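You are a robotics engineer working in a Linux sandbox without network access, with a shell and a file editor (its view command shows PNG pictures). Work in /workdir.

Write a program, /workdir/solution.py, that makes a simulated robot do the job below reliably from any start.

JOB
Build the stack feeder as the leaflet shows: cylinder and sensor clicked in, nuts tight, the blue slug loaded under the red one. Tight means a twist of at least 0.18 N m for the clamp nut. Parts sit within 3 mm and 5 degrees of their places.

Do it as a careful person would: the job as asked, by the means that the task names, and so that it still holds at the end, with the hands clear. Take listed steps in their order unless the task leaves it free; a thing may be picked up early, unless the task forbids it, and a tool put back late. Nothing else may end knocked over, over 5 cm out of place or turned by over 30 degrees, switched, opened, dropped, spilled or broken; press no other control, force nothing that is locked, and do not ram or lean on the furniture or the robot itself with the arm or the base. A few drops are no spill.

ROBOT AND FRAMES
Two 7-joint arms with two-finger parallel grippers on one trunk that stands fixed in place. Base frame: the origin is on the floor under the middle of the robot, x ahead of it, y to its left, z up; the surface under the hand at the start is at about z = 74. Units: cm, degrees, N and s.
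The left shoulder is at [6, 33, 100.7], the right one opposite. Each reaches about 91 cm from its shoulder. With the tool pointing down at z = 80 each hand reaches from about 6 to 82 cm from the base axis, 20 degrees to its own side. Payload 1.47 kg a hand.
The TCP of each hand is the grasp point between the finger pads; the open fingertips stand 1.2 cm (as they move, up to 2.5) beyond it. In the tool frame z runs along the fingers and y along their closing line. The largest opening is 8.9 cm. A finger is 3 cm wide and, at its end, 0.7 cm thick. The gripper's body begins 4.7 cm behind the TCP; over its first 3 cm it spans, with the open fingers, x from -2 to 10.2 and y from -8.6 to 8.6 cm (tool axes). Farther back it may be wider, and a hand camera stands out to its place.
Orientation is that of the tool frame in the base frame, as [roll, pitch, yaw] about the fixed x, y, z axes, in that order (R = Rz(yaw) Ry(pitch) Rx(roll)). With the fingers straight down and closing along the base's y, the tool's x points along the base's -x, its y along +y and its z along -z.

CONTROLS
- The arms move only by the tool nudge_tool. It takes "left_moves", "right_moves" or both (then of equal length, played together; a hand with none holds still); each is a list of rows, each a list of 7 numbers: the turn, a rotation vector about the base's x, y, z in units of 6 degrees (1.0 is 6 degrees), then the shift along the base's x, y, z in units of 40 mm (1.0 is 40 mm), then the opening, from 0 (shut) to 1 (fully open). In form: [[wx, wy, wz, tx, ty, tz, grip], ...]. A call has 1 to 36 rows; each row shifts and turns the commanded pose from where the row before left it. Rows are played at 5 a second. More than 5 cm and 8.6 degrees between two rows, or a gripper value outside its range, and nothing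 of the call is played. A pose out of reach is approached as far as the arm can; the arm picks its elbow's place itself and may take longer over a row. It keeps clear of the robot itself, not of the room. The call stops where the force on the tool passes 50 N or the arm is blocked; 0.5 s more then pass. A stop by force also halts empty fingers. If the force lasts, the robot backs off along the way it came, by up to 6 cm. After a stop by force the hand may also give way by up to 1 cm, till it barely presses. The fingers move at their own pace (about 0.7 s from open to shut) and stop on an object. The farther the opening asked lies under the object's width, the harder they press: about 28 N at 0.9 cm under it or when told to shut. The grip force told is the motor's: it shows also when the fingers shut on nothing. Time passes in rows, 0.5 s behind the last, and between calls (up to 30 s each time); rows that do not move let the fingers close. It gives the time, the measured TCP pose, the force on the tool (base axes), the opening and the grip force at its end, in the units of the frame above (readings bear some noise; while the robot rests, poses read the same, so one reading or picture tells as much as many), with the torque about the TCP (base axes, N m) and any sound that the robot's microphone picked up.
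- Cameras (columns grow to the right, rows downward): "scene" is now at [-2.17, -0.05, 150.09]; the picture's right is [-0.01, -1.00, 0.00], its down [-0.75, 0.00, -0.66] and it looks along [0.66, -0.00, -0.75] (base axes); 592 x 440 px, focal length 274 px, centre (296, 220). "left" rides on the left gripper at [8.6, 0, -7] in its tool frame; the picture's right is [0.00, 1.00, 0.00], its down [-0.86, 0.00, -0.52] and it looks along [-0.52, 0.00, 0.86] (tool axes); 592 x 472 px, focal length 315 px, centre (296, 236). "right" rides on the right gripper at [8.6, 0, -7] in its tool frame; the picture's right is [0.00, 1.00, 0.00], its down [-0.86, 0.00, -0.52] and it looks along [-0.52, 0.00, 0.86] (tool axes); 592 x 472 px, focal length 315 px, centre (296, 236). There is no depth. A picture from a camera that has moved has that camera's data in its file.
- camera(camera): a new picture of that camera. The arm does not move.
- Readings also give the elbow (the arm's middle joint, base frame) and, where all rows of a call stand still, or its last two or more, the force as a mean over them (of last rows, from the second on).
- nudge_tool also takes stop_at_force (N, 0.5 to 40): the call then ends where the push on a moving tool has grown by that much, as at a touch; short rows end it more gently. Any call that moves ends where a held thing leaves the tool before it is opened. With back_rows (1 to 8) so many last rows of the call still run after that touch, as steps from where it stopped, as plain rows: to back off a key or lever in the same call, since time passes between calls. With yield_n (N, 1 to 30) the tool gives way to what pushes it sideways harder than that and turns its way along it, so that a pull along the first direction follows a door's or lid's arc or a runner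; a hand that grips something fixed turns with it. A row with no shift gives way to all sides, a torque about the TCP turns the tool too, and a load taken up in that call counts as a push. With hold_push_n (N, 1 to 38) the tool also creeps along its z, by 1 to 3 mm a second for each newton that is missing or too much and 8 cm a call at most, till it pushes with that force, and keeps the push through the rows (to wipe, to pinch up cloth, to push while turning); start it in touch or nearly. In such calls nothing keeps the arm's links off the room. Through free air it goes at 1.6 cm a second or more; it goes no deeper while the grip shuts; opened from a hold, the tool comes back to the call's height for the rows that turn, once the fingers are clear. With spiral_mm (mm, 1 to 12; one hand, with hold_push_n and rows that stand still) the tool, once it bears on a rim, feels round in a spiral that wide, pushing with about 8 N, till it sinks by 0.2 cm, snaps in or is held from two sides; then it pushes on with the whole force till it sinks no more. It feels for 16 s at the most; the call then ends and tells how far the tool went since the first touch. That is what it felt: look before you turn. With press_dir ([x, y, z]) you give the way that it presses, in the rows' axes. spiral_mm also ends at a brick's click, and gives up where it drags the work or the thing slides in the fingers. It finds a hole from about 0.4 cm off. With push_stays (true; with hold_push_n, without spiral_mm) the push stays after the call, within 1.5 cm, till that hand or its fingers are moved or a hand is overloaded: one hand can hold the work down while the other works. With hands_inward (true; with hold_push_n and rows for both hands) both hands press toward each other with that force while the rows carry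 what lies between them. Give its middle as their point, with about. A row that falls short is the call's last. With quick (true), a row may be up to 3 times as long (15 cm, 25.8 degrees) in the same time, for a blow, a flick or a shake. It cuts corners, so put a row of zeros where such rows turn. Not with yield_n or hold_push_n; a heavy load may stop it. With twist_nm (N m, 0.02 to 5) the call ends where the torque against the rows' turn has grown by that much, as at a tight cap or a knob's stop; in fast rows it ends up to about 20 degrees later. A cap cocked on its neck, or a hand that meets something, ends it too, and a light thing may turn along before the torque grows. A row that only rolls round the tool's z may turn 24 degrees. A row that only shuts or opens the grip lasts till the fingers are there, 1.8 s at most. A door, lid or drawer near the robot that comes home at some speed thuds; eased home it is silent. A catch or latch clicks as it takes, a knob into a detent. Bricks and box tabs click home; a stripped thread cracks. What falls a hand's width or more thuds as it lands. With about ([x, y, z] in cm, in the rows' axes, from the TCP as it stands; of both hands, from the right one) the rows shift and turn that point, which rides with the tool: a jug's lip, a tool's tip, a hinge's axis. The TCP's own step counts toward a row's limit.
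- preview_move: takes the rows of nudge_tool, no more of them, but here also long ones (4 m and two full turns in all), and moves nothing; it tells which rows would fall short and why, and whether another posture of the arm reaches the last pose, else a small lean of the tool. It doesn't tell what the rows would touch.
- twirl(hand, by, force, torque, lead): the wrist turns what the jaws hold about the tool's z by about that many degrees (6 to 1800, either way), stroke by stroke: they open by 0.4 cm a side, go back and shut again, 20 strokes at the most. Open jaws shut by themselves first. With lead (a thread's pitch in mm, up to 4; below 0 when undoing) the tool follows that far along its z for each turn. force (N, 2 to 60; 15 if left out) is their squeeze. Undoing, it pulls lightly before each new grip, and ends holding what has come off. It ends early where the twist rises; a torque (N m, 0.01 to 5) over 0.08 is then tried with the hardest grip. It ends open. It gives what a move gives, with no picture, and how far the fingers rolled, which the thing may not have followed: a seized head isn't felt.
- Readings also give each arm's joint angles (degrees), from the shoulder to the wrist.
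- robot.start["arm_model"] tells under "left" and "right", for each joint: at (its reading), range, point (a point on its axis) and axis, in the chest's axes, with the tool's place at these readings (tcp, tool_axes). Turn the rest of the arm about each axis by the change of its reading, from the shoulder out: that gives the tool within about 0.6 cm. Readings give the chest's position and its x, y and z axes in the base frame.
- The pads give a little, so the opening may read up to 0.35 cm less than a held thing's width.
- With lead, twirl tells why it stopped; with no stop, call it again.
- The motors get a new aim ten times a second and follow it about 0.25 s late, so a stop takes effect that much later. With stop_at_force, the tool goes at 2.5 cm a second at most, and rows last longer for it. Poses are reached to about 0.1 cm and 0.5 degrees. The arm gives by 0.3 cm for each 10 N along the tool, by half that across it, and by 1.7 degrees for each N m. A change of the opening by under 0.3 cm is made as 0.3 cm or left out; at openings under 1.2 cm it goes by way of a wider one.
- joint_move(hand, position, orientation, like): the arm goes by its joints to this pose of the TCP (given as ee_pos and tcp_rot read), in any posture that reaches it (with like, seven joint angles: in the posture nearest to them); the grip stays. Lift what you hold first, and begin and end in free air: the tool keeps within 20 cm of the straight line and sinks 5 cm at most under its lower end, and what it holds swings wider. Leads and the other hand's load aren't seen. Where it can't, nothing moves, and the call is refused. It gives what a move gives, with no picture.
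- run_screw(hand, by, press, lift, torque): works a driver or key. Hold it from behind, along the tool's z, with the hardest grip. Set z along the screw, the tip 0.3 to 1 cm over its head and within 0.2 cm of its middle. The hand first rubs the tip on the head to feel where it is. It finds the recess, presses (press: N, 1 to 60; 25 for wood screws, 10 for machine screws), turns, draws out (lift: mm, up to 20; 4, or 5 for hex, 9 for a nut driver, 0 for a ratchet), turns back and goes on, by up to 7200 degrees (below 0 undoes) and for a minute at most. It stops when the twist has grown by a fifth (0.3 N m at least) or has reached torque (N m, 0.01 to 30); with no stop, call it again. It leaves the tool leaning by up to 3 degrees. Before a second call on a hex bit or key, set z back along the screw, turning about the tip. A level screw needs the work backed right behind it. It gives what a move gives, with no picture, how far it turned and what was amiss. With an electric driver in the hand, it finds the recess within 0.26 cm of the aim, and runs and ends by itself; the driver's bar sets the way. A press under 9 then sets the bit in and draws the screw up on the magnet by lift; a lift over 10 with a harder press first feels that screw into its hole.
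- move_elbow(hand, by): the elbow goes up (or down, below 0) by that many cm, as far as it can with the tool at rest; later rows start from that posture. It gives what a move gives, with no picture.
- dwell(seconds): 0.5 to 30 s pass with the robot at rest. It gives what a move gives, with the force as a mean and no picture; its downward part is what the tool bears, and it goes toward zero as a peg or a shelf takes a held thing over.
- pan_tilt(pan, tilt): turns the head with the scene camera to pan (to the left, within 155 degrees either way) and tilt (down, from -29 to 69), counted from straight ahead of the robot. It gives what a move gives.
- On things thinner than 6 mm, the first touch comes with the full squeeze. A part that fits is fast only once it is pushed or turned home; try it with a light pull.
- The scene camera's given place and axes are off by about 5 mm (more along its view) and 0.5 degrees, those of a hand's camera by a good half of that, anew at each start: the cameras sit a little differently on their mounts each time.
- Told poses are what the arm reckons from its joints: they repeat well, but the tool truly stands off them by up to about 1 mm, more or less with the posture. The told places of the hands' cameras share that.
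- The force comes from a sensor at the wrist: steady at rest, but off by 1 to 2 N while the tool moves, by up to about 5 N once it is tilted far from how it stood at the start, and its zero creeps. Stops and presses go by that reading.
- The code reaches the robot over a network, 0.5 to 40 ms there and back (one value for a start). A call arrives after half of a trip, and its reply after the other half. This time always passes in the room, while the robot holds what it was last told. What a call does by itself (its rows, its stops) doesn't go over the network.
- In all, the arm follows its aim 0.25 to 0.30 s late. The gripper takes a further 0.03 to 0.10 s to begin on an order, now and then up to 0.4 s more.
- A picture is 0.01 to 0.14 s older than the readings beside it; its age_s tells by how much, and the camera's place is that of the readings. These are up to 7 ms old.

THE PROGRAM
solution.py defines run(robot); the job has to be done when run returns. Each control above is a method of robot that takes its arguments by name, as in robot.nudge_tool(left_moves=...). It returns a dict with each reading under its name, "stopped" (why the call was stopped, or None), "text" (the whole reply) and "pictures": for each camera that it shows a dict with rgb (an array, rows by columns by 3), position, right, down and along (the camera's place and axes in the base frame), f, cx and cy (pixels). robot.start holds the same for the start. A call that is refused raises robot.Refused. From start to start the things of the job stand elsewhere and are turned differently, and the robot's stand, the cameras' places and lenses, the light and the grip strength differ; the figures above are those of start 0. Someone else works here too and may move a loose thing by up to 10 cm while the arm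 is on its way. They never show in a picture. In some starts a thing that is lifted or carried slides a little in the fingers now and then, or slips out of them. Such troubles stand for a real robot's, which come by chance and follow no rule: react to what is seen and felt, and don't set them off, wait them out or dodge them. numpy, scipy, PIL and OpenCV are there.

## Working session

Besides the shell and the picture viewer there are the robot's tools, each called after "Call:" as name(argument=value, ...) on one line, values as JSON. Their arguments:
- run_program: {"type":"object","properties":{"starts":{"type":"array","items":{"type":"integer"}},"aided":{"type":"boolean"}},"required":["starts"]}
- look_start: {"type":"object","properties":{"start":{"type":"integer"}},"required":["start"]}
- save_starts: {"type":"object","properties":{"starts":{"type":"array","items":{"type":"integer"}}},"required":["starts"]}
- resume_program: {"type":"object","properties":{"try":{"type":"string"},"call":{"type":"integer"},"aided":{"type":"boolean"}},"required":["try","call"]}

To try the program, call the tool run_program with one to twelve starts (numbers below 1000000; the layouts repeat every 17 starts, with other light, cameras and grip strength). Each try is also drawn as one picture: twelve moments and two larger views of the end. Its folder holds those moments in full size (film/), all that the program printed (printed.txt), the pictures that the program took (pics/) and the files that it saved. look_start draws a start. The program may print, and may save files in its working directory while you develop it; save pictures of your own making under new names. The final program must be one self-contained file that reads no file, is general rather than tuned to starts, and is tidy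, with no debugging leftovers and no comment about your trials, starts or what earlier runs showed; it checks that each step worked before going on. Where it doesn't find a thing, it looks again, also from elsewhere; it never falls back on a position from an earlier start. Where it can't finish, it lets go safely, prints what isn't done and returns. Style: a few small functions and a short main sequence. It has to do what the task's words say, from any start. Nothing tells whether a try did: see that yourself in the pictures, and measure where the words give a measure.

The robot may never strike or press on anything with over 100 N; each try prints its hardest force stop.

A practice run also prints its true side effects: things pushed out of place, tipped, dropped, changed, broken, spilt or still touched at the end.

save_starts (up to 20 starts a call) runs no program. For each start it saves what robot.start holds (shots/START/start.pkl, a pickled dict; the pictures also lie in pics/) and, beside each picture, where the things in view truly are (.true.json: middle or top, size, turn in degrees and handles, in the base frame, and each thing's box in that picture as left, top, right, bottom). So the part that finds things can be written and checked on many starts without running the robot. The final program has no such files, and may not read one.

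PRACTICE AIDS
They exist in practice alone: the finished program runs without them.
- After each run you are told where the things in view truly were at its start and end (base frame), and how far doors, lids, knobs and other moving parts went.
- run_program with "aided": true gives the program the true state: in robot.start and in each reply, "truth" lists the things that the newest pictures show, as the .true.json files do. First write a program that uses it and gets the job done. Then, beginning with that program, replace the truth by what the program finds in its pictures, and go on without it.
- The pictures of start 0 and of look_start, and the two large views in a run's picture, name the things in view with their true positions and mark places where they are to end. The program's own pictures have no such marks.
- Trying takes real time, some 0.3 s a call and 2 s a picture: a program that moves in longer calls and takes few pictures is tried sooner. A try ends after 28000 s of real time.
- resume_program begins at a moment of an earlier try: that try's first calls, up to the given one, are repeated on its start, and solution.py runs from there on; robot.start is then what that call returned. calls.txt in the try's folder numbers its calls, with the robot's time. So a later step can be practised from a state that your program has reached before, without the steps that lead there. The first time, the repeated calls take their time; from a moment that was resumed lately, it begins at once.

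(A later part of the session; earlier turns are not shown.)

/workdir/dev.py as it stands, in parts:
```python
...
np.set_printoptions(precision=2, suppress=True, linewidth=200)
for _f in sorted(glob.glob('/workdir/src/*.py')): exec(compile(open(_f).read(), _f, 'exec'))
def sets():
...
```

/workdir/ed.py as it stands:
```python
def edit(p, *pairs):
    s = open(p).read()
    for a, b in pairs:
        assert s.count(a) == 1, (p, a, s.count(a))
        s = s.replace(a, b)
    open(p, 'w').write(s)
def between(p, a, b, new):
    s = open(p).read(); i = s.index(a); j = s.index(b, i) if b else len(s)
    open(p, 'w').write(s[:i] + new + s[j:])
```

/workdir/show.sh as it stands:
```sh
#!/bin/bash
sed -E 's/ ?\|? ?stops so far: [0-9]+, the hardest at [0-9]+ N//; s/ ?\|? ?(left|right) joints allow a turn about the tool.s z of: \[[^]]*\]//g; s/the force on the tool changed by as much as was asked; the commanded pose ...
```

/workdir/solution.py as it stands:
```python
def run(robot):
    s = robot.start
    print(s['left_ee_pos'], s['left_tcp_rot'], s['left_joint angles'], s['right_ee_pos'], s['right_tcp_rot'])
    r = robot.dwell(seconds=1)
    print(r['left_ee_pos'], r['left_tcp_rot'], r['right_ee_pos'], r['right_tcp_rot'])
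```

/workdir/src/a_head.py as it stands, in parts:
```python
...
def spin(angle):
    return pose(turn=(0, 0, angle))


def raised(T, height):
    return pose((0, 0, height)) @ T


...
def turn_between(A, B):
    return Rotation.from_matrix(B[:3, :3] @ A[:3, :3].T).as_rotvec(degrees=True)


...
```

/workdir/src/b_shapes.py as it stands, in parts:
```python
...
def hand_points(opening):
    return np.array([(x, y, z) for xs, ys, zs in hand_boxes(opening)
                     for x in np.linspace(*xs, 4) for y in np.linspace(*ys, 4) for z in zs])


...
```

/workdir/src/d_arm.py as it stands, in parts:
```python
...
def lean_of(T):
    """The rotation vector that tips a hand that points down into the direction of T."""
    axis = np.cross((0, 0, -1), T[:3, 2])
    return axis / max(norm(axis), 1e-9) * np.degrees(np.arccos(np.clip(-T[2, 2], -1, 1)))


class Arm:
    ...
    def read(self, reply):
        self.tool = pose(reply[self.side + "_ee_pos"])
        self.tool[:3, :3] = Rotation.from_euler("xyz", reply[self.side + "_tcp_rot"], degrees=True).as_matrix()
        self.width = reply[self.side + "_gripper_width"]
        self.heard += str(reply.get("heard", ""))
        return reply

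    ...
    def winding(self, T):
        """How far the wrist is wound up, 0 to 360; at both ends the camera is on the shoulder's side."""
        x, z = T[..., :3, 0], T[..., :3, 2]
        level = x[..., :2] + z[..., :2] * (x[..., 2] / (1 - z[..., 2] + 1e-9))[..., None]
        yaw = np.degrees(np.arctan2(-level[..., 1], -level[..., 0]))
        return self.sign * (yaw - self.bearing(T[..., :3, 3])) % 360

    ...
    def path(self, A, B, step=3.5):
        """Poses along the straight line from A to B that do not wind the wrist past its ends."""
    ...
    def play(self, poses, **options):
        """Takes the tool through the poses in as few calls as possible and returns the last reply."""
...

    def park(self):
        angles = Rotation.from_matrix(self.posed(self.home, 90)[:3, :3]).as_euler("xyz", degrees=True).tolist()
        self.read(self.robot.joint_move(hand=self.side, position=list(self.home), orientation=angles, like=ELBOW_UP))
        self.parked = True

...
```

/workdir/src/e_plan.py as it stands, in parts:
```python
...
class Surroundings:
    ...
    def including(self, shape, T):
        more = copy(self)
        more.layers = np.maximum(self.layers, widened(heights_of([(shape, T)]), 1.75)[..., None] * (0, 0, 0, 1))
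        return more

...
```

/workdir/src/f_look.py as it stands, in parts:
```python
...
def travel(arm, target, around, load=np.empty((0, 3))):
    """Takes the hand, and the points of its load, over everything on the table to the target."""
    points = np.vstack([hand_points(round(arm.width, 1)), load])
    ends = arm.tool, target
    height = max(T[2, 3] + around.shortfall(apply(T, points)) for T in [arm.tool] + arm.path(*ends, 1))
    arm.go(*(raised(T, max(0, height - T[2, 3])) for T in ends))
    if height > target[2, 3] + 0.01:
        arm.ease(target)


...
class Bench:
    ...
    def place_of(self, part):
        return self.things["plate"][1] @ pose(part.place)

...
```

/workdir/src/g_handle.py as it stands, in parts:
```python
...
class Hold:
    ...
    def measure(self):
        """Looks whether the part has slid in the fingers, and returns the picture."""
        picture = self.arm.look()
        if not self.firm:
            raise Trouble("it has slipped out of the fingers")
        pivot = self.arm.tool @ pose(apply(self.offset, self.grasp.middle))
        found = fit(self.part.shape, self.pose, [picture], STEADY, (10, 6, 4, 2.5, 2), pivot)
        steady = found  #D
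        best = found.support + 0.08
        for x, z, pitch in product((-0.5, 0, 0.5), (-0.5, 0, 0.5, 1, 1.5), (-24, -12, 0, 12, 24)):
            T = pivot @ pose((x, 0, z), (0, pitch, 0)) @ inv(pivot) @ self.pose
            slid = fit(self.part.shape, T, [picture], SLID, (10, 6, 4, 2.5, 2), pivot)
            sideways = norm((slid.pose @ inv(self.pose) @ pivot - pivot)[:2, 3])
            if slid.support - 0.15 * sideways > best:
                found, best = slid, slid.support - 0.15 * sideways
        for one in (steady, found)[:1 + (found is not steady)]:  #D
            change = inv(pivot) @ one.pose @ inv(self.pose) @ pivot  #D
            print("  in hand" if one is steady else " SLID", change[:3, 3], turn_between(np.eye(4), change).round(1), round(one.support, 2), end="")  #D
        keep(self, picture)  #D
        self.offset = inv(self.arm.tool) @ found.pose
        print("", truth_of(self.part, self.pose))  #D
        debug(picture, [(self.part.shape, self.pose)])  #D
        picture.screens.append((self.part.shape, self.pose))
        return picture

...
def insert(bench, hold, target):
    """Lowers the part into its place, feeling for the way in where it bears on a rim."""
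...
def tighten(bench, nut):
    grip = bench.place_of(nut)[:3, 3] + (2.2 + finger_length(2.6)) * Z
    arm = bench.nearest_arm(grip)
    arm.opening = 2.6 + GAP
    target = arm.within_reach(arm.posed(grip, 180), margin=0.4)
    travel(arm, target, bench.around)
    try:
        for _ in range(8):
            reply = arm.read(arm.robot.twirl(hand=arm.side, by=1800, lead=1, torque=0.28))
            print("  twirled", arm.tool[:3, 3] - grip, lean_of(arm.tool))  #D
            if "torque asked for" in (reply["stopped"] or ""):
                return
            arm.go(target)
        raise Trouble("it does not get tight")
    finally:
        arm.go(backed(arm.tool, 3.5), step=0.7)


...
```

```bash
cd /workdir && cat > /tmp/e.py <<'EOF'
import sys; sys.path.insert(0, '/workdir')
from ed import *
edit('src/f_look.py',
 ("    points = np.vstack([hand_points(round(arm.width, 1)), load])\n",
  "    points = np.vstack([hand_points(round(arm.width, 1)), hand_points(round(arm.opening or arm.width, 1)), load])\n"))
edit('src/d_arm.py',
 ("""        self.width = reply[self.side + "_gripper_width"]
""", """        self.width = reply[self.side + "_gripper_width"]
        self.roll = reply[self.side + "_joint angles"][6]
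"""),
 ("""    def park(self):
""", """    def unwind(self):
        \"\"\"Rolls the wrist to the middle of its range.\"\"\"
        angles = np.linspace(0, self.sign * self.roll, int(abs(self.roll) / 15) + 2)[1:]
        self.play([self.tool @ spin(angle) for angle in angles])

    def park(self):
"""))
edit('src/g_handle.py',
 ("""            sideways = norm((slid.pose @ inv(self.pose) @ pivot - pivot)[:2, 3])
            if slid.support - 0.15 * sideways > best:
                found, best = slid, slid.support - 0.15 * sideways
""", """            moved = slid.pose @ inv(self.pose) @ pivot
            likely = slid.support - 0.15 * norm((moved - pivot)[:2, 3]) - 0.007 * norm(turn_between(pivot, moved))
            if likely > best:
                found, best = slid, likely
"""),
 ("""    travel(arm, target, bench.around)
    try:
""", """    travel(arm, target, bench.around.including(NUT, raised(bench.place_of(nut), 1)))
    try:
"""),
 ("""            print("  twirled", arm.tool[:3, 3] - grip, lean_of(arm.tool))  #D
""", """            print("  twirled", arm.tool[:3, 3] - grip, lean_of(arm.tool), arm.roll, arm.winding(arm.tool), arm.width)  #D
            arm.unwind()
            print("  unwound", arm.tool[:3, 3] - grip, lean_of(arm.tool), arm.roll, arm.winding(arm.tool), arm.width)  #D
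"""))
EOF
python /tmp/e.py && cat src/*.py x_dev.py > solution.py && python -c "import ast;ast.parse(open('solution.py').read())"; sed -n '248,262p' runs/014_start50/printed.txt | cut -c1-330
```

```text
    [305 t=697.7 twirl ] stops so far: 1, the hardest at 57 N | fingers rolled: 1080.0 | strokes: 7
  twirled [-0.01  0.11 -0.15] [-0.09  0.05  0.  ]
    [306 t=699.2 nudge_tool ] left hand out of reach, approached as far as the arm can: row 4 (row 4: joint 7 at its end (1 is at the shoulder); short by 0.0 cm and 6.0 degrees) | left joints allow a turn about the tool's z of: [0.0, -350.0] | stops so far: 1, the hardest at 57 N
    [307 t=759.0 twirl ] stops so far: 1, the hardest at 57 N | fingers rolled: 880.0 | strokes: 6
  twirled [-0.01  0.14 -0.46] [0.62 0.44 0.  ]
    [308 t=760.5 nudge_tool ] left hand out of reach, approached as far as the arm can: row 4 (row 4: joint 7 at its end (1 is at the shoulder); short by 0.0 cm and 7.0 degrees) | left joints allow a turn about the tool's z of: [0.0, -350.0] | stops so far: 1, the hardest at 57 N
    [309 t=761.2 nudge_tool {'stop_at_force': 8}] left hand out of reach, approached as far as the arm can: row 1 (row 1: joint 7 at its end (1 is at the shoulder); short by 0.0 cm and 7.0 degrees) | left joints allow a turn about the tool's z of: [0.0, -350.0] | stops so far: 1, the hardest at 57 N
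    [310 t=793.3 twirl ] stops so far: 1, the hardest at 57 N | fingers rolled: 163.0 | strokes: 4 | stopped: the twist at the wrist rose to the torque asked for
  twirled [ 0.01  0.13 -0.54] [0.53 0.09 0.  ]
    [311 t=794.9 nudge_tool ] left joints allow a turn about the tool's z of: [170.0, -200.0] | stops so far: 1, the hardest at 57 N
    [312 t=798.9 nudge_tool ] left joints allow a turn about the tool's z of: [70.0, -300.0] | stops so far: 1, the hardest at 57 N
    [313 t=799.9 dwell ] stops so far: 1, the hardest at 57 N
    [315 t=807.8 nudge_tool ] left joints allow a turn about the tool's z of: [330.0, -40.0] | stops so far: 1, the hardest at 57 N
    [316 t=808.5 nudge_tool ] left joints allow a turn about the tool's z of: [330.0, -40.0] | stops so far: 1, the hardest at 57 N
    [317 t=809.6 dwell ] stops so far: 1, the hardest at 57 N
```

Call:
run_program(starts=[69,53,54], aided=true)

```text
start 69: the program ran to its end; ended at 1319 s after 565 calls; force stops 0; side effects: none; picture: runs/020_start69/film.png
truly, at the start (base frame, cm): feed pusher middle [52.9, -11.8, 75.1], turned 1.0 degrees; tube bridge middle [59.5, -30.8, 76.3], turned -8.0 degrees; stack tube middle [75.2, -32.6, 79.0], turned 100.0 degrees; test slug middle [51.3, -23.3, 75.2], turned -136.0 degrees; test slug middle [64.4, -16.6, 75.2], turned 42.0 degrees; feed cylinder middle [83.1, 22.1, 75.3], turned -27.0 degrees; light sensor middle [62.3, 29.9, 74.8], turned -59.0 degrees; clamp nut middle [72.8, -26.1, 75.5], turned -19.0 degrees; clamp nut middle [59.1, 9.9, 75.5], turned 67.0 degrees
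truly, at the end (base frame, cm): feed pusher middle [69.5, -1.8, 76.3], turned -90.0 degrees; tube bridge middle [69.5, -7.0, 77.5], turned -90.0 degrees; stack tube middle [75.2, -32.6, 79.0], turned 100.0 degrees; test slug middle [51.3, -23.3, 75.2], turned -136.0 degrees; test slug middle [64.4, -16.6, 75.2], turned 42.0 degrees; feed cylinder middle [69.5, 5.9, 77.2], turned -90.0 degrees; light sensor middle [73.3, -12.2, 77.4], turned -90.0 degrees; clamp nut middle [65.3, -7.0, 80.2], turned 26.0 degrees; clamp nut middle [79.6, -6.4, 75.5], turned 141.0 degrees; camera tray middle [66.5, -54.5, 75.7], turned -90.0 degrees
t=1216.3 nudge_tool ] right joints allow a turn about the tool's z of: [50.0, -320.0]
    [527 t=1217.1 nudge_tool {'stop_at_force': 8}] right joints allow a turn about the tool's z of: [50.0, -310.0]
recognised far nut [73.79 -6.98 79.25] [74.68 -8.58 74.93] [ 70.  55. -85.] 0.34 [0. 0.]
recognised far nut [73.79 -6.98 79.25] [79.67 -6.48 77.02] [-163.   76.    0.] 0.77 [1. 1.]
TROUBLE no hand can get at it [529]
    [530 t=1225.9 nudge_tool ] right joints allow a turn about the tool's z of: [50.0, -310.0]
    [533 t=1234.8 nudge_tool ] right joints allow a turn about the tool's z of: [300.0, -60.0]
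    [534 t=1235.8 nudge_tool ] right joints allow a turn about the tool's z of: [320.0, -50.0]
  sits [-0.34  0.06  0.62] [ 0.8  0.6 -0.1] 0.23 [0.05 0.  ]
    [537 t=1241.8 nudge_tool ] right joints allow a turn about the tool's z of: [360.0, -120.0]
    [540 t=1249.3 nudge_tool ] right joints allow a turn about the tool's z of: [320.0, -50.0]
    [543 t=1259.0 nudge_tool ] right joints allow a turn about the tool's z of: [60.0, -310.0]
    [544 t=1259.7 nudge_tool ] right joints allow a turn about the tool's z of: [50.0, -320.0]
recognised far nut [73.79 -6.98 79.25] [74.69 -8.57 74.93] [ 71.  55. -86.] 0.33 [0.   0.01]
recognised far nut [73.79 -6.98 79.25] [79.68 -6.47 77.02] [ -98. -151.   -0.] 0.78 [1. 1.]
TROUBLE no hand can get at it [546]
    [547 t=1268.9 nudge_tool ] right joints allow a turn about the tool's z of: [50.0, -310.0]
    [550 t=1277.7 nudge_tool ] right joints allow a turn about the tool's z of: [300.0, -60.0]
    [551 t=1278.7 nudge_tool ] right joints allow a turn about the tool's z of: [310.0, -50.0]
  sits [-0.37  0.07  0.65] [ 0.7  3.  -0.1] 0.23 [0.04 0.  ]
    [554 t=1284.6 nudge_tool ] right joints allow a turn about the tool's z of: [360.0, -120.0]
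    [557 t=1291.3 nudge_tool ] right joints allow a turn about the tool's z of: [320.0, -50.0]
    [560 t=1300.2 nudge_tool ] right joints allow a turn about the tool's z of: [60.0, -300.0]
    [561 t=1301.2 nudge_tool ] right joints allow a turn about the tool's z of: [50.0, -320.0]
recognised far nut [73.79 -6.98 79.25] [76.03 -3.71 75.28] [ 125.    6. -125.] 0.33 [0.58 0.  ]
recognised far nut [73.79 -6.98 79.25] [79.67 -6.48 77.02] [-163.   77.    0.] 0.76 [1. 1.]
TROUBLE no hand can get at it [563]
Not done: far nut, tube, blue slug, red slug. With the far nut: no hand can get at it.
    [564 t=1313.7 nudge_tool ] right joints allow a turn about the tool's z of: [120.0, -360.0]

start 53: the program ran to its end; ended at 1936 s after 824 calls; force stops 0; side effects: none; picture: runs/020_start53/film.png
truly, at the start (base frame, cm): feed pusher middle [50.8, 35.0, 75.1], turned -2.0 degrees; tube bridge middle [69.1, -34.2, 76.3], turned -89.0 degrees; stack tube middle [49.7, -22.4, 79.0], turned -177.0 degrees; test slug middle [47.1, 0.9, 75.2], turned -62.0 degrees; test slug middle [41.5, -23.3, 75.2], turned 24.0 degrees; feed cylinder middle [45.9, 14.3, 75.3], turned 44.0 degrees; light sensor middle [37.5, 24.0, 74.8], turned -176.0 degrees; clamp nut middle [39.6, -6.5, 75.5], turned 35.0 degrees; clamp nut middle [73.1, -16.8, 75.5], turned 35.0 degrees
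truly, at the end (base frame, cm): feed pusher middle [59.5, -1.8, 76.3], turned -90.0 degrees; tube bridge middle [59.5, -7.0, 77.5], turned -90.0 degrees; stack tube middle [59.6, -7.0, 83.7], turned -172.0 degrees; test slug middle [41.5, -23.3, 75.2], turned 24.0 degrees; feed cylinder middle [59.5, 5.9, 77.2], turned -90.0 degrees; light sensor middle [63.3, -12.2, 77.4], turned -90.0 degrees; clamp nut middle [55.3, -7.0, 80.2], turned 49.0 degrees; camera tray middle [56.5, -54.5, 75.7], turned -90.0 degrees
0.]
recognised blue slug [59.47 -7.08 87.95] [55.75 -2.03 80.17] [ 3. 83. -3.] 0.51 [0. 0.]
    [775 t=1834.1 nudge_tool ] right joints allow a turn about the tool's z of: [50.0, -320.0]
    [778 t=1842.9 nudge_tool ] right joints allow a turn about the tool's z of: [300.0, -90.0]
    [779 t=1843.9 nudge_tool ] right joints allow a turn about the tool's z of: [320.0, -70.0]
    [780 t=1845.4 nudge_tool {'stop_at_force': 8}] right joints allow a turn about the tool's z of: [320.0, -70.0]
recognised blue slug [59.39 -7.02 87.9 ] [61.07 -6.85 76.01] [-67.  71.  67.] 0.41 [0. 0.]
recognised blue slug [59.39 -7.02 87.9 ] [56.   -4.11 76.01] [ 72.  68. -72.] 0.44 [0. 0.]
recognised blue slug [59.39 -7.02 87.9 ] [58.27 -2.18 80.42] [ 132.   -7. -121.] 0.52 [0. 0.]
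    [783 t=1858.0 nudge_tool ] right joints allow a turn about the tool's z of: [360.0, -120.0]
    [785 t=1862.1 nudge_tool ] left joints allow a turn about the tool's z of: [60.0, -340.0]
    [788 t=1865.3 nudge_tool ] left joints allow a turn about the tool's z of: [140.0, -360.0]
    [790 t=1869.1 nudge_tool ] right joints allow a turn about the tool's z of: [340.0, -60.0]
    [793 t=1872.3 nudge_tool ] right joints allow a turn about the tool's z of: [360.0, -140.0]
    [795 t=1877.1 nudge_tool ] left joints allow a turn about the tool's z of: [50.0, -290.0]
    [798 t=1881.8 nudge_tool ] left joints allow a turn about the tool's z of: [140.0, -360.0]
    [800 t=1886.5 nudge_tool ] right joints allow a turn about the tool's z of: [290.0, -50.0]
    [803 t=1891.2 nudge_tool ] right joints allow a turn about the tool's z of: [360.0, -140.0]
    [805 t=1895.7 nudge_tool ] left joints allow a turn about the tool's z of: [70.0, -300.0]
    [808 t=1900.9 nudge_tool ] left joints allow a turn about the tool's z of: [140.0, -360.0]
    [810 t=1906.4 nudge_tool ] right joints allow a turn about the tool's z of: [300.0, -70.0]
    [813 t=1911.6 nudge_tool ] right joints allow a turn about the tool's z of: [360.0, -140.0]
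    [815 t=1917.8 nudge_tool ] left joints allow a turn about the tool's z of: [70.0, -300.0]
    [818 t=1923.8 nudge_tool ] left joints allow a turn about the tool's z of: [140.0, -360.0]
    [820 t=1929.4 nudge_tool ] right joints allow a turn about the tool's z of: [300.0, -70.0]
TROUBLE it is nowhere to be seen [822]
Not done: blue slug, red slug. With the blue slug: it is nowhere to be seen.
    [823 t=1934.7 nudge_tool ] right joints allow a turn about the tool's z of: [360.0, -140.0]

start 54: the program ran to its end; ended at 1338 s after 532 calls; force stops 0; side effects: none; picture: runs/020_start54/film.png
truly, at the start (base frame, cm): feed pusher middle [65.6, 21.4, 75.1], turned 85.0 degrees; tube bridge middle [73.4, -23.7, 76.3], turned 139.0 degrees; stack tube middle [61.8, -36.9, 79.0], turned -42.0 degrees; test slug middle [52.9, -23.5, 75.2], turned 108.0 degrees; test slug middle [52.0, -14.8, 75.2], turned -24.0 degrees; feed cylinder middle [50.8, 22.6, 75.3], turned -178.0 degrees; light sensor middle [54.2, 2.4, 74.8], turned -11.0 degrees; clamp nut middle [50.0, 14.0, 75.5], turned -101.0 degrees; clamp nut middle [51.7, -33.8, 75.5], turned 68.0 degrees
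truly, at the end (base frame, cm): feed pusher middle [64.5, -6.8, 76.3], turned -90.0 degrees; tube bridge middle [64.5, -12.0, 77.5], turned 90.0 degrees; stack tube middle [64.5, -11.9, 83.7], turned -11.0 degrees; test slug middle [64.5, -11.9, 76.4], turned 125.0 degrees; test slug middle [64.6, -12.0, 78.9], turned -53.0 degrees; feed cylinder middle [64.5, 0.9, 77.3], turned -90.0 degrees; light sensor middle [68.3, -17.2, 77.4], turned -90.0 degrees; clamp nut middle [60.3, -12.0, 80.2], turned -145.0 degrees; camera tray middle [61.5, -59.5, 75.7], turned -90.0 degrees
nudge_tool ] right joints allow a turn about the tool's z of: [220.0, -170.0]
    [507 t=1306.0 nudge_tool {'stop_at_force': 8}] right joints allow a turn about the tool's z of: [220.0, -170.0]
  before grasp [0.04 0.02 0.  ] [-0.   0.   0.1] 0.81 truth [-0.02  0.14 -0.05] tilt 0/0
    [510 t=1307.9 nudge_tool ] right joints allow a turn about the tool's z of: [250.0, -170.0]
    [511 t=1310.5 nudge_tool {'stop_at_force': 5}] right joints allow a turn about the tool's z of: [250.0, -170.0]
    [512 t=1312.0 nudge_tool ] right joints allow a turn about the tool's z of: [250.0, -170.0]
  gripped 3.95 [-0.04 -0.01 -0.  ] [-0.3 -0.2  0.2]
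    [513 t=1313.2 nudge_tool ] right joints allow a turn about the tool's z of: [250.0, -170.0]
    [514 t=1315.7 nudge_tool ] right joints allow a turn about the tool's z of: [190.0, -190.0]
    [515 t=1316.5 nudge_tool {'stop_at_force': 8}] right joints allow a turn about the tool's z of: [190.0, -190.0]
  in hand [0.04 0.07 0.03] [ 0.   0.1 -0. ] 0.67 truth [-0.02  0.09  0.02] tilt 0/0
  base [-0.01  0.04 -0.04] [ 0.    0.   -0.05] 0.85 miss [-0.05  0.12 -2.07] [-0.2 -0.1 -0.3]
    [518 t=1319.0 nudge_tool {'stop_at_force': 8}] right joints allow a turn about the tool's z of: [190.0, -190.0]
  in hand [ 0.    0.04 -0.04] [ 0. -0. -0.] 0.66 SLID [ 0.02  0.03 -0.09] [-0.   1.9  0. ] 0.77 truth [-0.09  0.07 -0.08] tilt 1/2
  base [-0.03  0.01  0.  ] [ 0.    0.   -0.03] 0.72 miss [-0.08  0.07 -1.33] [-0.4  1.6  0.2]
    [521 t=1321.3 nudge_tool {'stop_at_force': 8}] right joints allow a turn about the tool's z of: [190.0, -190.0]
  in hand [-0.   -0.01  0.01] [-0.  0. -0.] 0.77 truth [-0.06  0.08 -0.08] tilt 2/0
  base [-0.09 -0.    0.11] [ 0.   -0.   -0.02] 0.74 miss [-0.07 -0.03 -1.23] [0.2 0.1 0.2]
    [524 t=1325.6 nudge_tool {'stop_at_force': 4}] right joints allow a turn about the tool's z of: [190.0, -190.0]
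  lowered [-0.07  0.02  0.02]
    [525 t=1326.6 nudge_tool ] right joints allow a turn about the tool's z of: [190.0, -190.0] | heard: thud
    [526 t=1328.4 nudge_tool ] right joints allow a turn about the tool's z of: [190.0, -190.0]
    [527 t=1330.2 nudge_tool ] right joints allow a turn about the tool's z of: [170.0, -180.0]
    [528 t=1330.9 nudge_tool {'stop_at_force': 8}] right joints allow a turn about the tool's z of: [170.0, -180.0]
  in tube [ 0.1  -0.   -0.42] 0.97 [0.85 0.47 0.51]
The stack feeder is built.
    [531 t=1335.8 nudge_tool ] right joints allow a turn about the tool's z of: [260.0, -260.0]
```

```bash
cd /workdir; ./show.sh 020_start69 200 | awk '/===== near nut/{p=1} p' | head -70
```

```text
===== near nut [356]
recognised near nut [ 73.66 -25.88  74.  ] [ 72.84 -26.16  74.  ] [ -0.   0. -88.] 0.83 [1. 1.]
plan near nut right True 2.6 pick lean [-5. -5. -0.] 229.0 place lean [ 3. -6.  0.] 182.0 [65.3 -6.9 78.7] [ -0.   0. -23.]
  before grasp [ 0.04 -0.02  0.  ] [-0. -0.  0.] 0.77 truth [-0.08  0.08 -0.01] tilt 0/0
  gripped 2.57 [-0.01  0.01 -0.04] [ 0.1 -0.1  0.1]
  in hand [ 0.02 -0.02  0.01] [-0.   0.1 -0. ] 0.63 truth [-0.11  0.03  0.06] tilt 0/0
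  base [ 0.12 -0.08  0.02] [-0.   -0.   -0.19] 0.78 miss [ 0.09 -0.15 -2.11] [-0.1  0.3 -0.1]
  in hand [-0.01 -0.01 -0.01] [-0.  0. -0.] 0.64 truth [-0.12  0.03  0.04] tilt 0/0
  base [ 0.1  -0.09  0.02] [-0.   -0.   -0.21] 0.78 miss [-0.04  0.04 -1.53] [-0.1  0.3 -0.2]
    [382 t=775.2 nudge_tool {'stop_at_force': 4}] | stopped in row 10 (right hand): TOUCH
  lowered [-0.02 -0.02  0.56]
    [387 t=842.7 twirl ] fingers rolled: 1070.0 | strokes: 7
  twirled [ 0.08 -0.14 -0.14] [0.42 0.27 0.  ] 159.2 350.31317259816257 3.86
  unwound [ 0.08 -0.14 -0.12] [0.4 0.5 0. ] 12.7 191.2149179455787 3.35
    [390 t=909.6 twirl ] fingers rolled: 1070.0 | strokes: 7
  twirled [ 0.03 -0.13 -0.23] [-0.12 -0.91 -0.  ] 160.5 350.6426710108662 3.86
  unwound [ 0.06 -0.15 -0.28] [-0.03 -1.14 -0.  ] 12.9 189.915033728622 3.39
    [393 t=927.4 twirl ] fingers rolled: 37.0 | strokes: 2 | stopped: the twist at the wrist rose to the torque asked for
  twirled [ 0.03 -0.17  0.1 ] [-0.07  0.08  0.  ] -13.1 162.20656890243768 3.82
  unwound [ 0.04 -0.18  0.11] [-0.05  0.09  0.  ] -1.1 175.1949138031829 3.43
  sits [ 0.02 -0.08 -0.02] [-1.6 -0.3  0. ] 0.74 [1. 1.]
===== far nut [403]
recognised far nut [60.03 10.32 74.  ] [59.11 10.03 74.  ] [  0.   0. 143.] 0.79 [1. 1.]
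plan far nut right True 2.6 pick lean [ 1. -7.  0.] 211.0 place lean [ 3. -6.  0.] 179.0 [73.7 -6.9 78.7] [  0.   0. 157.]
  before grasp [ 0.14 -0.15  0.  ] [ 0. -0. -0.] 0.82 truth [-0.15  0.02 -0.01] tilt 0/0
  gripped 2.61 [0.01 0.04 0.03] [ 0.2 -0.1  0.1]
  in hand [-0.02 -0.04 -0.03] [-0.  0. -0.] 0.61 truth [-0.05 -0.05  0.04] tilt 0/0
  base [ 0.08 -0.04 -0.  ] [ 0.    0.   -0.27] 0.87 miss [ 0.12 -0.02 -2.15] [-0.1 -0.1 -0.3]
  in hand [0.02 0.01 0.01] [-0.  0. -0.] 0.63 truth [-0.1  -0.04 -0.02] tilt 1/1
  base [ 0.1  -0.03 -0.01] [ 0.    0.   -0.28] 0.86 miss [-0.03  0.01 -1.52] [ 0.4  0.4 -0.4]
    [430 t=1008.5 nudge_tool {'stop_at_force': 4}] | stopped in row 8 (right hand): TOUCH
  lowered [-0.   -0.02  0.56]
    [435 t=1016.6 twirl ] fingers rolled: 0.0 | strokes: 0 | stopped: the jaws are shut, and hold nothing
  twirled [-0.04 -0.01 -0.13] [ 0.88 -1.7   0.  ] 6.5 179.65235634153788 0.0
  unwound [-0.06 -0.03 -0.12] [ 0.85 -2.04  0.  ] 0.8 173.25043533965888 3.39
    [438 t=1021.0 twirl ] fingers rolled: 0.0 | strokes: 0 | stopped: the jaws are shut, and hold nothing
  twirled [ 0.02  0.08 -0.  ] [ 0.63 -2.22  0.  ] 7.4 180.30898261158924 0.0
  unwound [ 0.02  0.03 -0.04] [ 0.91 -2.12  0.  ] 0.1 172.7721440525303 3.39
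    [441 t=1025.5 twirl ] fingers rolled: 0.0 | strokes: 0 | stopped: the jaws are shut, and hold nothing
  twirled [0.03 0.02 0.05] [ 0.65 -2.22  0.  ] 6.9 179.76193636219622 0.0
  unwound [ 0.03 -0.03  0.13] [ 0.9  -2.12  0.  ] 0.2 173.02507993635453 3.39
    [444 t=1030.2 twirl ] fingers rolled: 0.0 | strokes: 0 | stopped: the jaws are shut, and hold nothing
  twirled [-0.03  0.02 -0.01] [ 0.61 -2.44  0.  ] 7.5 180.18150528022488 0.0
  unwound [-0.02  0.02 -0.09] [ 0.93 -2.34  0.  ] 0.1 172.6786638396208 3.39
    [447 t=1034.8 twirl ] fingers rolled: 0.0 | strokes: 0 | stopped: the jaws are shut, and hold nothing
  twirled [-0.04  0.01 -0.01] [ 0.62 -2.44  0.  ] 7.2 180.0769719707094 0.0
  unwound [-0.02  0.03  0.01] [ 0.92 -2.34  0.  ] 0.0 172.7860369734067 3.39
    [450 t=1039.3 twirl ] fingers rolled: 0.0 | strokes: 0 | stopped: the jaws are shut, and hold nothing
  twirled [-0.02 -0.   -0.  ] [ 0.63 -2.44  0.  ] 6.9 179.76391537844555 0.0
  unwound [-0.   -0.01 -0.02] [ 0.91 -2.35  0.  ] 0.2 173.05086421337933 3.39
    [453 t=1043.7 twirl ] fingers rolled: 0.0 | strokes: 0 | stopped: the jaws are shut, and hold nothing
  twirled [-0.   -0.   -0.02] [ 0.63 -2.44  0.  ] 6.9 179.75823792336467 0.0
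  unwound [ 0.01 -0.02 -0.02] [ 0.9  -2.35  0.  ] 0.4 173.24065375833644 3.39
    [456 t=1048.1 twirl ] fingers rolled: 0.0 | strokes: 0 | stopped: the jaws are shut, and hold nothing
  twirled [-0.02  0.02 -0.02] [ 0.64 -2.44  0.  ] 6.6 179.5786638396208 0.0
  unwound [-0.04 -0.04 -0.02] [ 0.91 -2.35  0.  ] 0.2 173.04008359053697 3.39
TROUBLE it does not get tight [459]
  sits [-0.33  0.09  0.44] [ 1.6  1.4 -0. ] 0.19 [0.03 0.  ]
recognised far nut [73.79 -6.98 79.25] [76.02 -3.81 75.28] [ 125.    5. -125.] 0.34 [0.53 0.  ]
recognised far nut [73.79 -6.98 79.25] [79.66 -6.48 77.02] [-163.  -75.    0.] 0.77 [1. 1.]
TROUBLE no hand can get at it [476]
  sits [-0.23 -0.02  0.4 ] [ 0.3  1.3 -0. ] 0.18 [0.01 0.  ]
recognised far nut [73.79 -6.98 79.25] [76.04 -3.66 75.28] [ 124.    6. -124.] 0.34 [0.6 0. ]
recognised far nut [73.79 -6.98 79.25] [79.68 -6.49 77.02] [ -99. -151.   -0.] 0.77 [1. 1.]
TROUBLE no hand can get at it [494]
  sits [-0.36  0.08  0.65] [ 1.5  3.8 -0.1] 0.23 [0.04 0.  ]
recognised far nut [73.79 -6.98 79.25] [76.06 -3.77 75.28] [ 125.    5. -125.] 0.34 [0.54 0.  ]
recognised far nut [73.79 -6.98 79.25] [79.69 -6.47 77.02] [ -32. -177.   -0.] 0.78 [1. 1.]
TROUBLE no hand can get at it [511]
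  sits [-0.35  0.08  0.62] [ 0.8  3.2 -0. ] 0.2 [0.04 0.  ]
```

```bash
cd /workdir && ./show.sh 020_start53 200 | awk '/===== tube/{p=1} p' | head -70; grep -c . runs/020_start53/printed.txt; grep -h 'TROUBLE' runs/020_start5[34]/printed.txt
```

```text
===== tube [367]
recognised tube [ 51.22 -23.05  74.  ] [ 49.6  -22.42  74.  ] [ -0.  -0. 175.] 0.89 [0.94 0.99]
plan tube right True 4.8 pick lean [ 0. -0.  0.] 176.0 place lean [-0. -0. -0.] 184.0 [59.4 -7.  78.7] [ -0.   0. 180.]
  before grasp [ 0.04 -0.   -0.  ] [-0.   0.   0.2] 0.92 truth [0.07 0.02 0.  ] tilt 0/0
  gripped 4.75 [-0.01 -0.02  0.03] [ 0.2  0.2 -0.3]
  in hand [-0.04 -0.02  0.07] [0. 0. 0.] 0.82 truth [0.11 0.01 0.04] tilt 0/0
  base [0.1  0.05 0.02] [-0.   -0.    0.01] 0.83 miss [ 0.2   0.05 -2.34] [ 0.1 -0.  -0.1]
  in hand [-0.04  0.02 -0.02] [0. 0. 0.] 0.79 truth [ 0.1  -0.01  0.03] tilt 0/1
  base [0.08 0.05 0.03] [-0.   -0.   -0.07] 0.83 miss [-0.06 -0.02 -1.74] [-0.4  0.4 -0.2]
    [394 t=1017.6 nudge_tool {'stop_at_force': 4}] | stopped in row 18 (right hand): TOUCH
  lowered [ 0.   -0.05 -0.08]
  sits [ 0.07  0.02 -0.01] [ 0.2  0.  -2.2] 0.83 [0.51 0.44]
===== blue slug [405]
recognised blue slug [47.43  0.88 74.  ] [47.03  0.84 74.  ] [  0.   0. -31.] 0.76 [1. 1.]
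plan blue slug right True 4 pick lean [0. 0. 0.] 183.0 place lean [-0. -0. -0.] 184.0 [59.4 -7.  87.9] [ -0.  -0. -45.]
  before grasp [ 0.03  0.03 -0.  ] [ 0. -0.  0.] 0.77 truth [ 0.04  0.04 -0.05] tilt 0/0
  gripped 3.95 [-0.1  -0.06 -0.07] [-0.  -0.1  0.1]
  in hand [ 0.02 -0.02  0.03] [-0.  0. -0.] 0.65 SLID [ 0.03 -0.02 -0.  ] [-0.2  2.1 -0. ] 0.76 truth [ 0.03  0.03 -0.02] tilt 0/2
  base [ 0.11  0.03 -0.05] [ 0.    0.   -0.09] 0.81 miss [-0.01 -0.07 -2.12] [-0.5  1.8 -0.2]
  in hand [-0.02  0.05  0.  ] [-0.   0.1 -0. ] 0.69 truth [ 0.06 -0.01 -0.  ] tilt 2/0
  base [ 0.02 -0.03  0.08] [-0.   -0.    0.03] 0.72 miss [-0.04  0.02 -1.17] [-0.4  0.3  0.4]
  lowered [ 0.06 -0.02 -0.03]
    [433 t=1095.1 nudge_tool ] | heard: thud
  in tube [0.1  0.01 1.85] 0.86 [0.39 0.42 0.51]
TROUBLE it does not sit in its place [438]
  in tube [ 0.08 -0.02  1.92] 0.87 [0.4  0.42 0.51]
recognised blue slug [59.47 -7.08 87.95] [62.36 -6.82 76.01] [-101.   41.  101.] 0.41 [0. 0.]
recognised blue slug [59.47 -7.08 87.95] [55.87 -6.61 76.01] [-67.  70.  67.] 0.46 [0. 0.]
recognised blue slug [59.47 -7.08 87.95] [55.66 -6.52 77.93] [-68.  74.  68.] 0.52 [0. 0.]
recognised blue slug [59.39 -7.02 87.9 ] [62.35 -6.79 76.01] [-101.   41.  101.] 0.41 [0. 0.]
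recognised blue slug [59.39 -7.02 87.9 ] [55.97 -4.15 76.01] [ 72.  68. -72.] 0.45 [0. 0.]
recognised blue slug [59.39 -7.02 87.9 ] [58.26 -2.17 80.42] [ 128.  -16. -117.] 0.51 [0. 0.]
TROUBLE it is nowhere to be seen [501]
  in tube [0.11 0.02 2.05] 0.86 [0.4  0.42 0.52]
recognised blue slug [59.47 -7.08 87.95] [62.35 -6.8  76.01] [-101.   42.  101.] 0.4 [0. 0.]
recognised blue slug [59.47 -7.08 87.95] [55.97 -4.1  76.01] [ 72.  68. -72.] 0.45 [0. 0.]
recognised blue slug [59.47 -7.08 87.95] [58.28 -2.13 80.35] [ 130.  -13. -118.] 0.54 [0. 0.]
recognised blue slug [59.39 -7.02 87.9 ] [61.03 -6.86 76.01] [-67.  71.  67.] 0.41 [0. 0.]
recognised blue slug [59.39 -7.02 87.9 ] [55.97 -4.15 76.01] [ 71.  68. -71.] 0.47 [0. 0.]
recognised blue slug [59.39 -7.02 87.9 ] [55.78 -2.06 80.18] [ -5.  85. -10.] 0.49 [0. 0.]
TROUBLE it is nowhere to be seen [566]
  in tube [ 0.1  -0.    1.93] 0.85 [0.4  0.42 0.51]
recognised blue slug [59.47 -7.08 87.95] [60.62 -5.07 76.01] [ 44.  82. -44.] 0.39 [0. 0.]
recognised blue slug [59.47 -7.08 87.95] [55.81 -6.62 76.01] [-67.  71.  67.] 0.45 [0. 0.]
recognised blue slug [59.47 -7.08 87.95] [58.21 -2.2  80.49] [-133.    8.  120.] 0.51 [0. 0.]
recognised blue slug [59.39 -7.02 87.9 ] [62.32 -6.82 76.01] [-101.   41.  101.] 0.42 [0. 0.]
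recognised blue slug [59.39 -7.02 87.9 ] [55.98 -4.14 76.01] [ 72.  68. -72.] 0.44 [0. 0.]
recognised blue slug [59.39 -7.02 87.9 ] [56.84 -2.06 78.84] [-1. -1. 66.] 0.51 [0. 0.]
TROUBLE it is nowhere to be seen [629]
  in tube [0.1  0.01 1.95] 0.86 [0.39 0.42 0.51]
recognised blue slug [59.47 -7.08 87.95] [62.32 -6.81 76.01] [-101.   42.  101.] 0.39 [0. 0.]
recognised blue slug [59.47 -7.08 87.95] [55.83 -6.61 76.01] [-67.  71.  67.] 0.45 [0. 0.]
recognised blue slug [59.47 -7.08 87.95] [58.24 -2.18 80.43] [ 133.  -10. -119.] 0.52 [0. 0.]
recognised blue slug [59.39 -7.02 87.9 ] [60.83 -4.96 76.01] [ 42.  83. -42.] 0.42 [0. 0.]
recognised blue slug [59.39 -7.02 87.9 ] [55.99 -4.15 76.01] [ 72.  67. -72.] 0.46 [0. 0.]
recognised blue slug [59.39 -7.02 87.9 ] [55.75 -4.05 77.77] [ 61.  78. -85.] 0.5 [0. 0.]
TROUBLE it is nowhere to be seen [693]
  in tube [0.12 0.01 2.09] 0.86 [0.4  0.42 0.51]
recognised blue slug [59.47 -7.08 87.95] [57.   -6.62 76.01] [-66.  71.  66.] 0.44 [0. 0.]
recognised blue slug [59.47 -7.08 87.95] [55.85 -6.63 76.01] [-67.  71.  67.] 0.45 [0. 0.]
recognised blue slug [59.47 -7.08 87.95] [55.67 -6.51 77.92] [-68.  74.  67.] 0.51 [0. 0.]
recognised blue slug [59.39 -7.02 87.9 ] [61.21 -4.39 76.01] [ 73.  67. -73.] 0.43 [0. 0.]
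recognised blue slug [59.39 -7.02 87.9 ] [55.97 -4.14 76.01] [ 71.  68. -71.] 0.46 [0. 0.]
recognised blue slug [59.39 -7.02 87.9 ] [55.8  -2.04 80.1 ] [-2. 85. -7.] 0.52 [0. 0.]
TROUBLE it is nowhere to be seen [757]
  in tube [0.11 0.01 2.03] 0.9 [0.4  0.42 0.51]
recognised blue slug [59.47 -7.08 87.95] [61.3  -4.4  76.01] [ 76.  64. -76.] 0.38 [0. 0.]
recognised blue slug [59.47 -7.08 87.95] [55.83 -6.62 76.01] [-67.  71.  67.] 0.47 [0. 0.]
recognised blue slug [59.47 -7.08 87.95] [55.75 -2.03 80.17] [ 3. 83. -3.] 0.51 [0. 0.]
recognised blue slug [59.39 -7.02 87.9 ] [61.07 -6.85 76.01] [-67.  71.  67.] 0.41 [0. 0.]
600
TROUBLE it does not sit in its place [438]
TROUBLE it is nowhere to be seen [501]
TROUBLE it is nowhere to be seen [566]
TROUBLE it is nowhere to be seen [629]
TROUBLE it is nowhere to be seen [693]
TROUBLE it is nowhere to be seen [757]
TROUBLE it is nowhere to be seen [822]
TROUBLE the left hand did not get to its aim [52]
TROUBLE it has been moved [67]
TROUBLE the left hand did not get to its aim [131]
TROUBLE the fingers met something [240]
TROUBLE the fingers met something [259]
```

```bash
cd /workdir && sed -n '428,436p' runs/020_start69/calls.txt; grep -E '^    \[43[0-5] ' runs/020_start69/printed.txt | cut -c1-300; ls runs/020_start69/film runs/020_start53/dbg_43*; grep -h 'in tube' runs/01[34]*/printed.txt runs/020_start54/printed.txt | head -20; python - <<'EOF'
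import cv2, numpy as np, glob
a = cv2.imread('/workdir/runs/020_start53/dbg_438c.jpg')
f = sorted(glob.glob('/workdir/runs/020_start54/dbg_*c.jpg'))[-2]
b = cv2.imread(f)
cv2.imwrite('/workdir/v/a.png', np.hstack([a[200:750, 300:900], b[200:750, 300:900]]))
EOF
```

```text
428 1005.7 s dwell
429 1005.8 s camera
430 1008.5 s nudge_tool
431 1009.5 s nudge_tool
432 1011.1 s nudge_tool
433 1012.1 s nudge_tool
434 1014.2 s nudge_tool
435 1016.6 s twirl
436 1017.9 s nudge_tool
    [430 t=1008.5 nudge_tool {'stop_at_force': 4}] right joints allow a turn about the tool's z of: [180.0, -190.0] | stopped in row 8 (right hand): the force on the tool changed by as much as was asked; the commanded pose now lies on the row's line, as far along as the tool got
    [431 t=1009.5 nudge_tool ] right joints allow a turn about the tool's z of: [180.0, -190.0]
    [432 t=1011.1 nudge_tool ] right joints allow a turn about the tool's z of: [180.0, -190.0]
    [433 t=1012.1 nudge_tool ] right joints allow a turn about the tool's z of: [170.0, -180.0]
    [434 t=1014.2 nudge_tool {'stop_at_force': 8}] right joints allow a turn about the tool's z of: [180.0, -180.0]
    [435 t=1016.6 twirl ] fingers rolled: 0.0 | strokes: 0 | stopped: the jaws are shut, and hold nothing
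runs/020_start53/dbg_431.jpg
runs/020_start53/dbg_431b.jpg
runs/020_start53/dbg_438c.jpg

runs/020_start69/film:
00_0s.png
01_44s.png
02_92s.png
03_182s.png
04_270s.png
05_406s.png
06_582s.png
07_692s.png
08_843s.png
09_1010s.png
10_1159s.png
11_1319s.png
  in tube [-0.04 -0.2  -1.05] 0.99 0.0
  in tube [-0.03 -0.18 -1.08] 0.99 0.0
  in tube [-0.05 -0.18 -1.04] 0.99 0.0
  in tube [-0.03 -0.17 -1.08] 0.99 0.0
  in tube [-0.04 -0.16 -1.03] 0.99 0.0
  in tube [-0.07 -0.18 -1.1 ] 0.99 0.0
  in tube [-0.04 -0.19 -1.03] 0.99 0.0
  in tube [-0.05 -0.18 -1.07] 0.99 0.0
  in tube [-0.03 -0.16 -1.06] 0.98 0.0
  in tube [-0.04 -0.18 -1.05] 0.99 0.0
  in tube [-0.04 -0.18 -1.04] 0.99 0.0
  in tube [-0.04 -0.18 -1.07] 0.99 0.0
  in tube [0.06 0.02 2.1 ] 0.9 0.0
  in tube [ 0.14 -0.17 -1.1 ] 0.99 0.0
  in tube [ 0.15 -0.15 -1.11] 0.99 0.0
  in tube [ 0.12 -0.17 -1.12] 0.99 0.0
  in tube [ 0.13 -0.17 -1.1 ] 0.99 0.0
  in tube [ 0.12 -0.15 -1.13] 0.99 0.0
  in tube [ 0.14 -0.18 -1.09] 0.99 0.0
  in tube [ 0.14 -0.18 -1.07] 0.99 0.0
```

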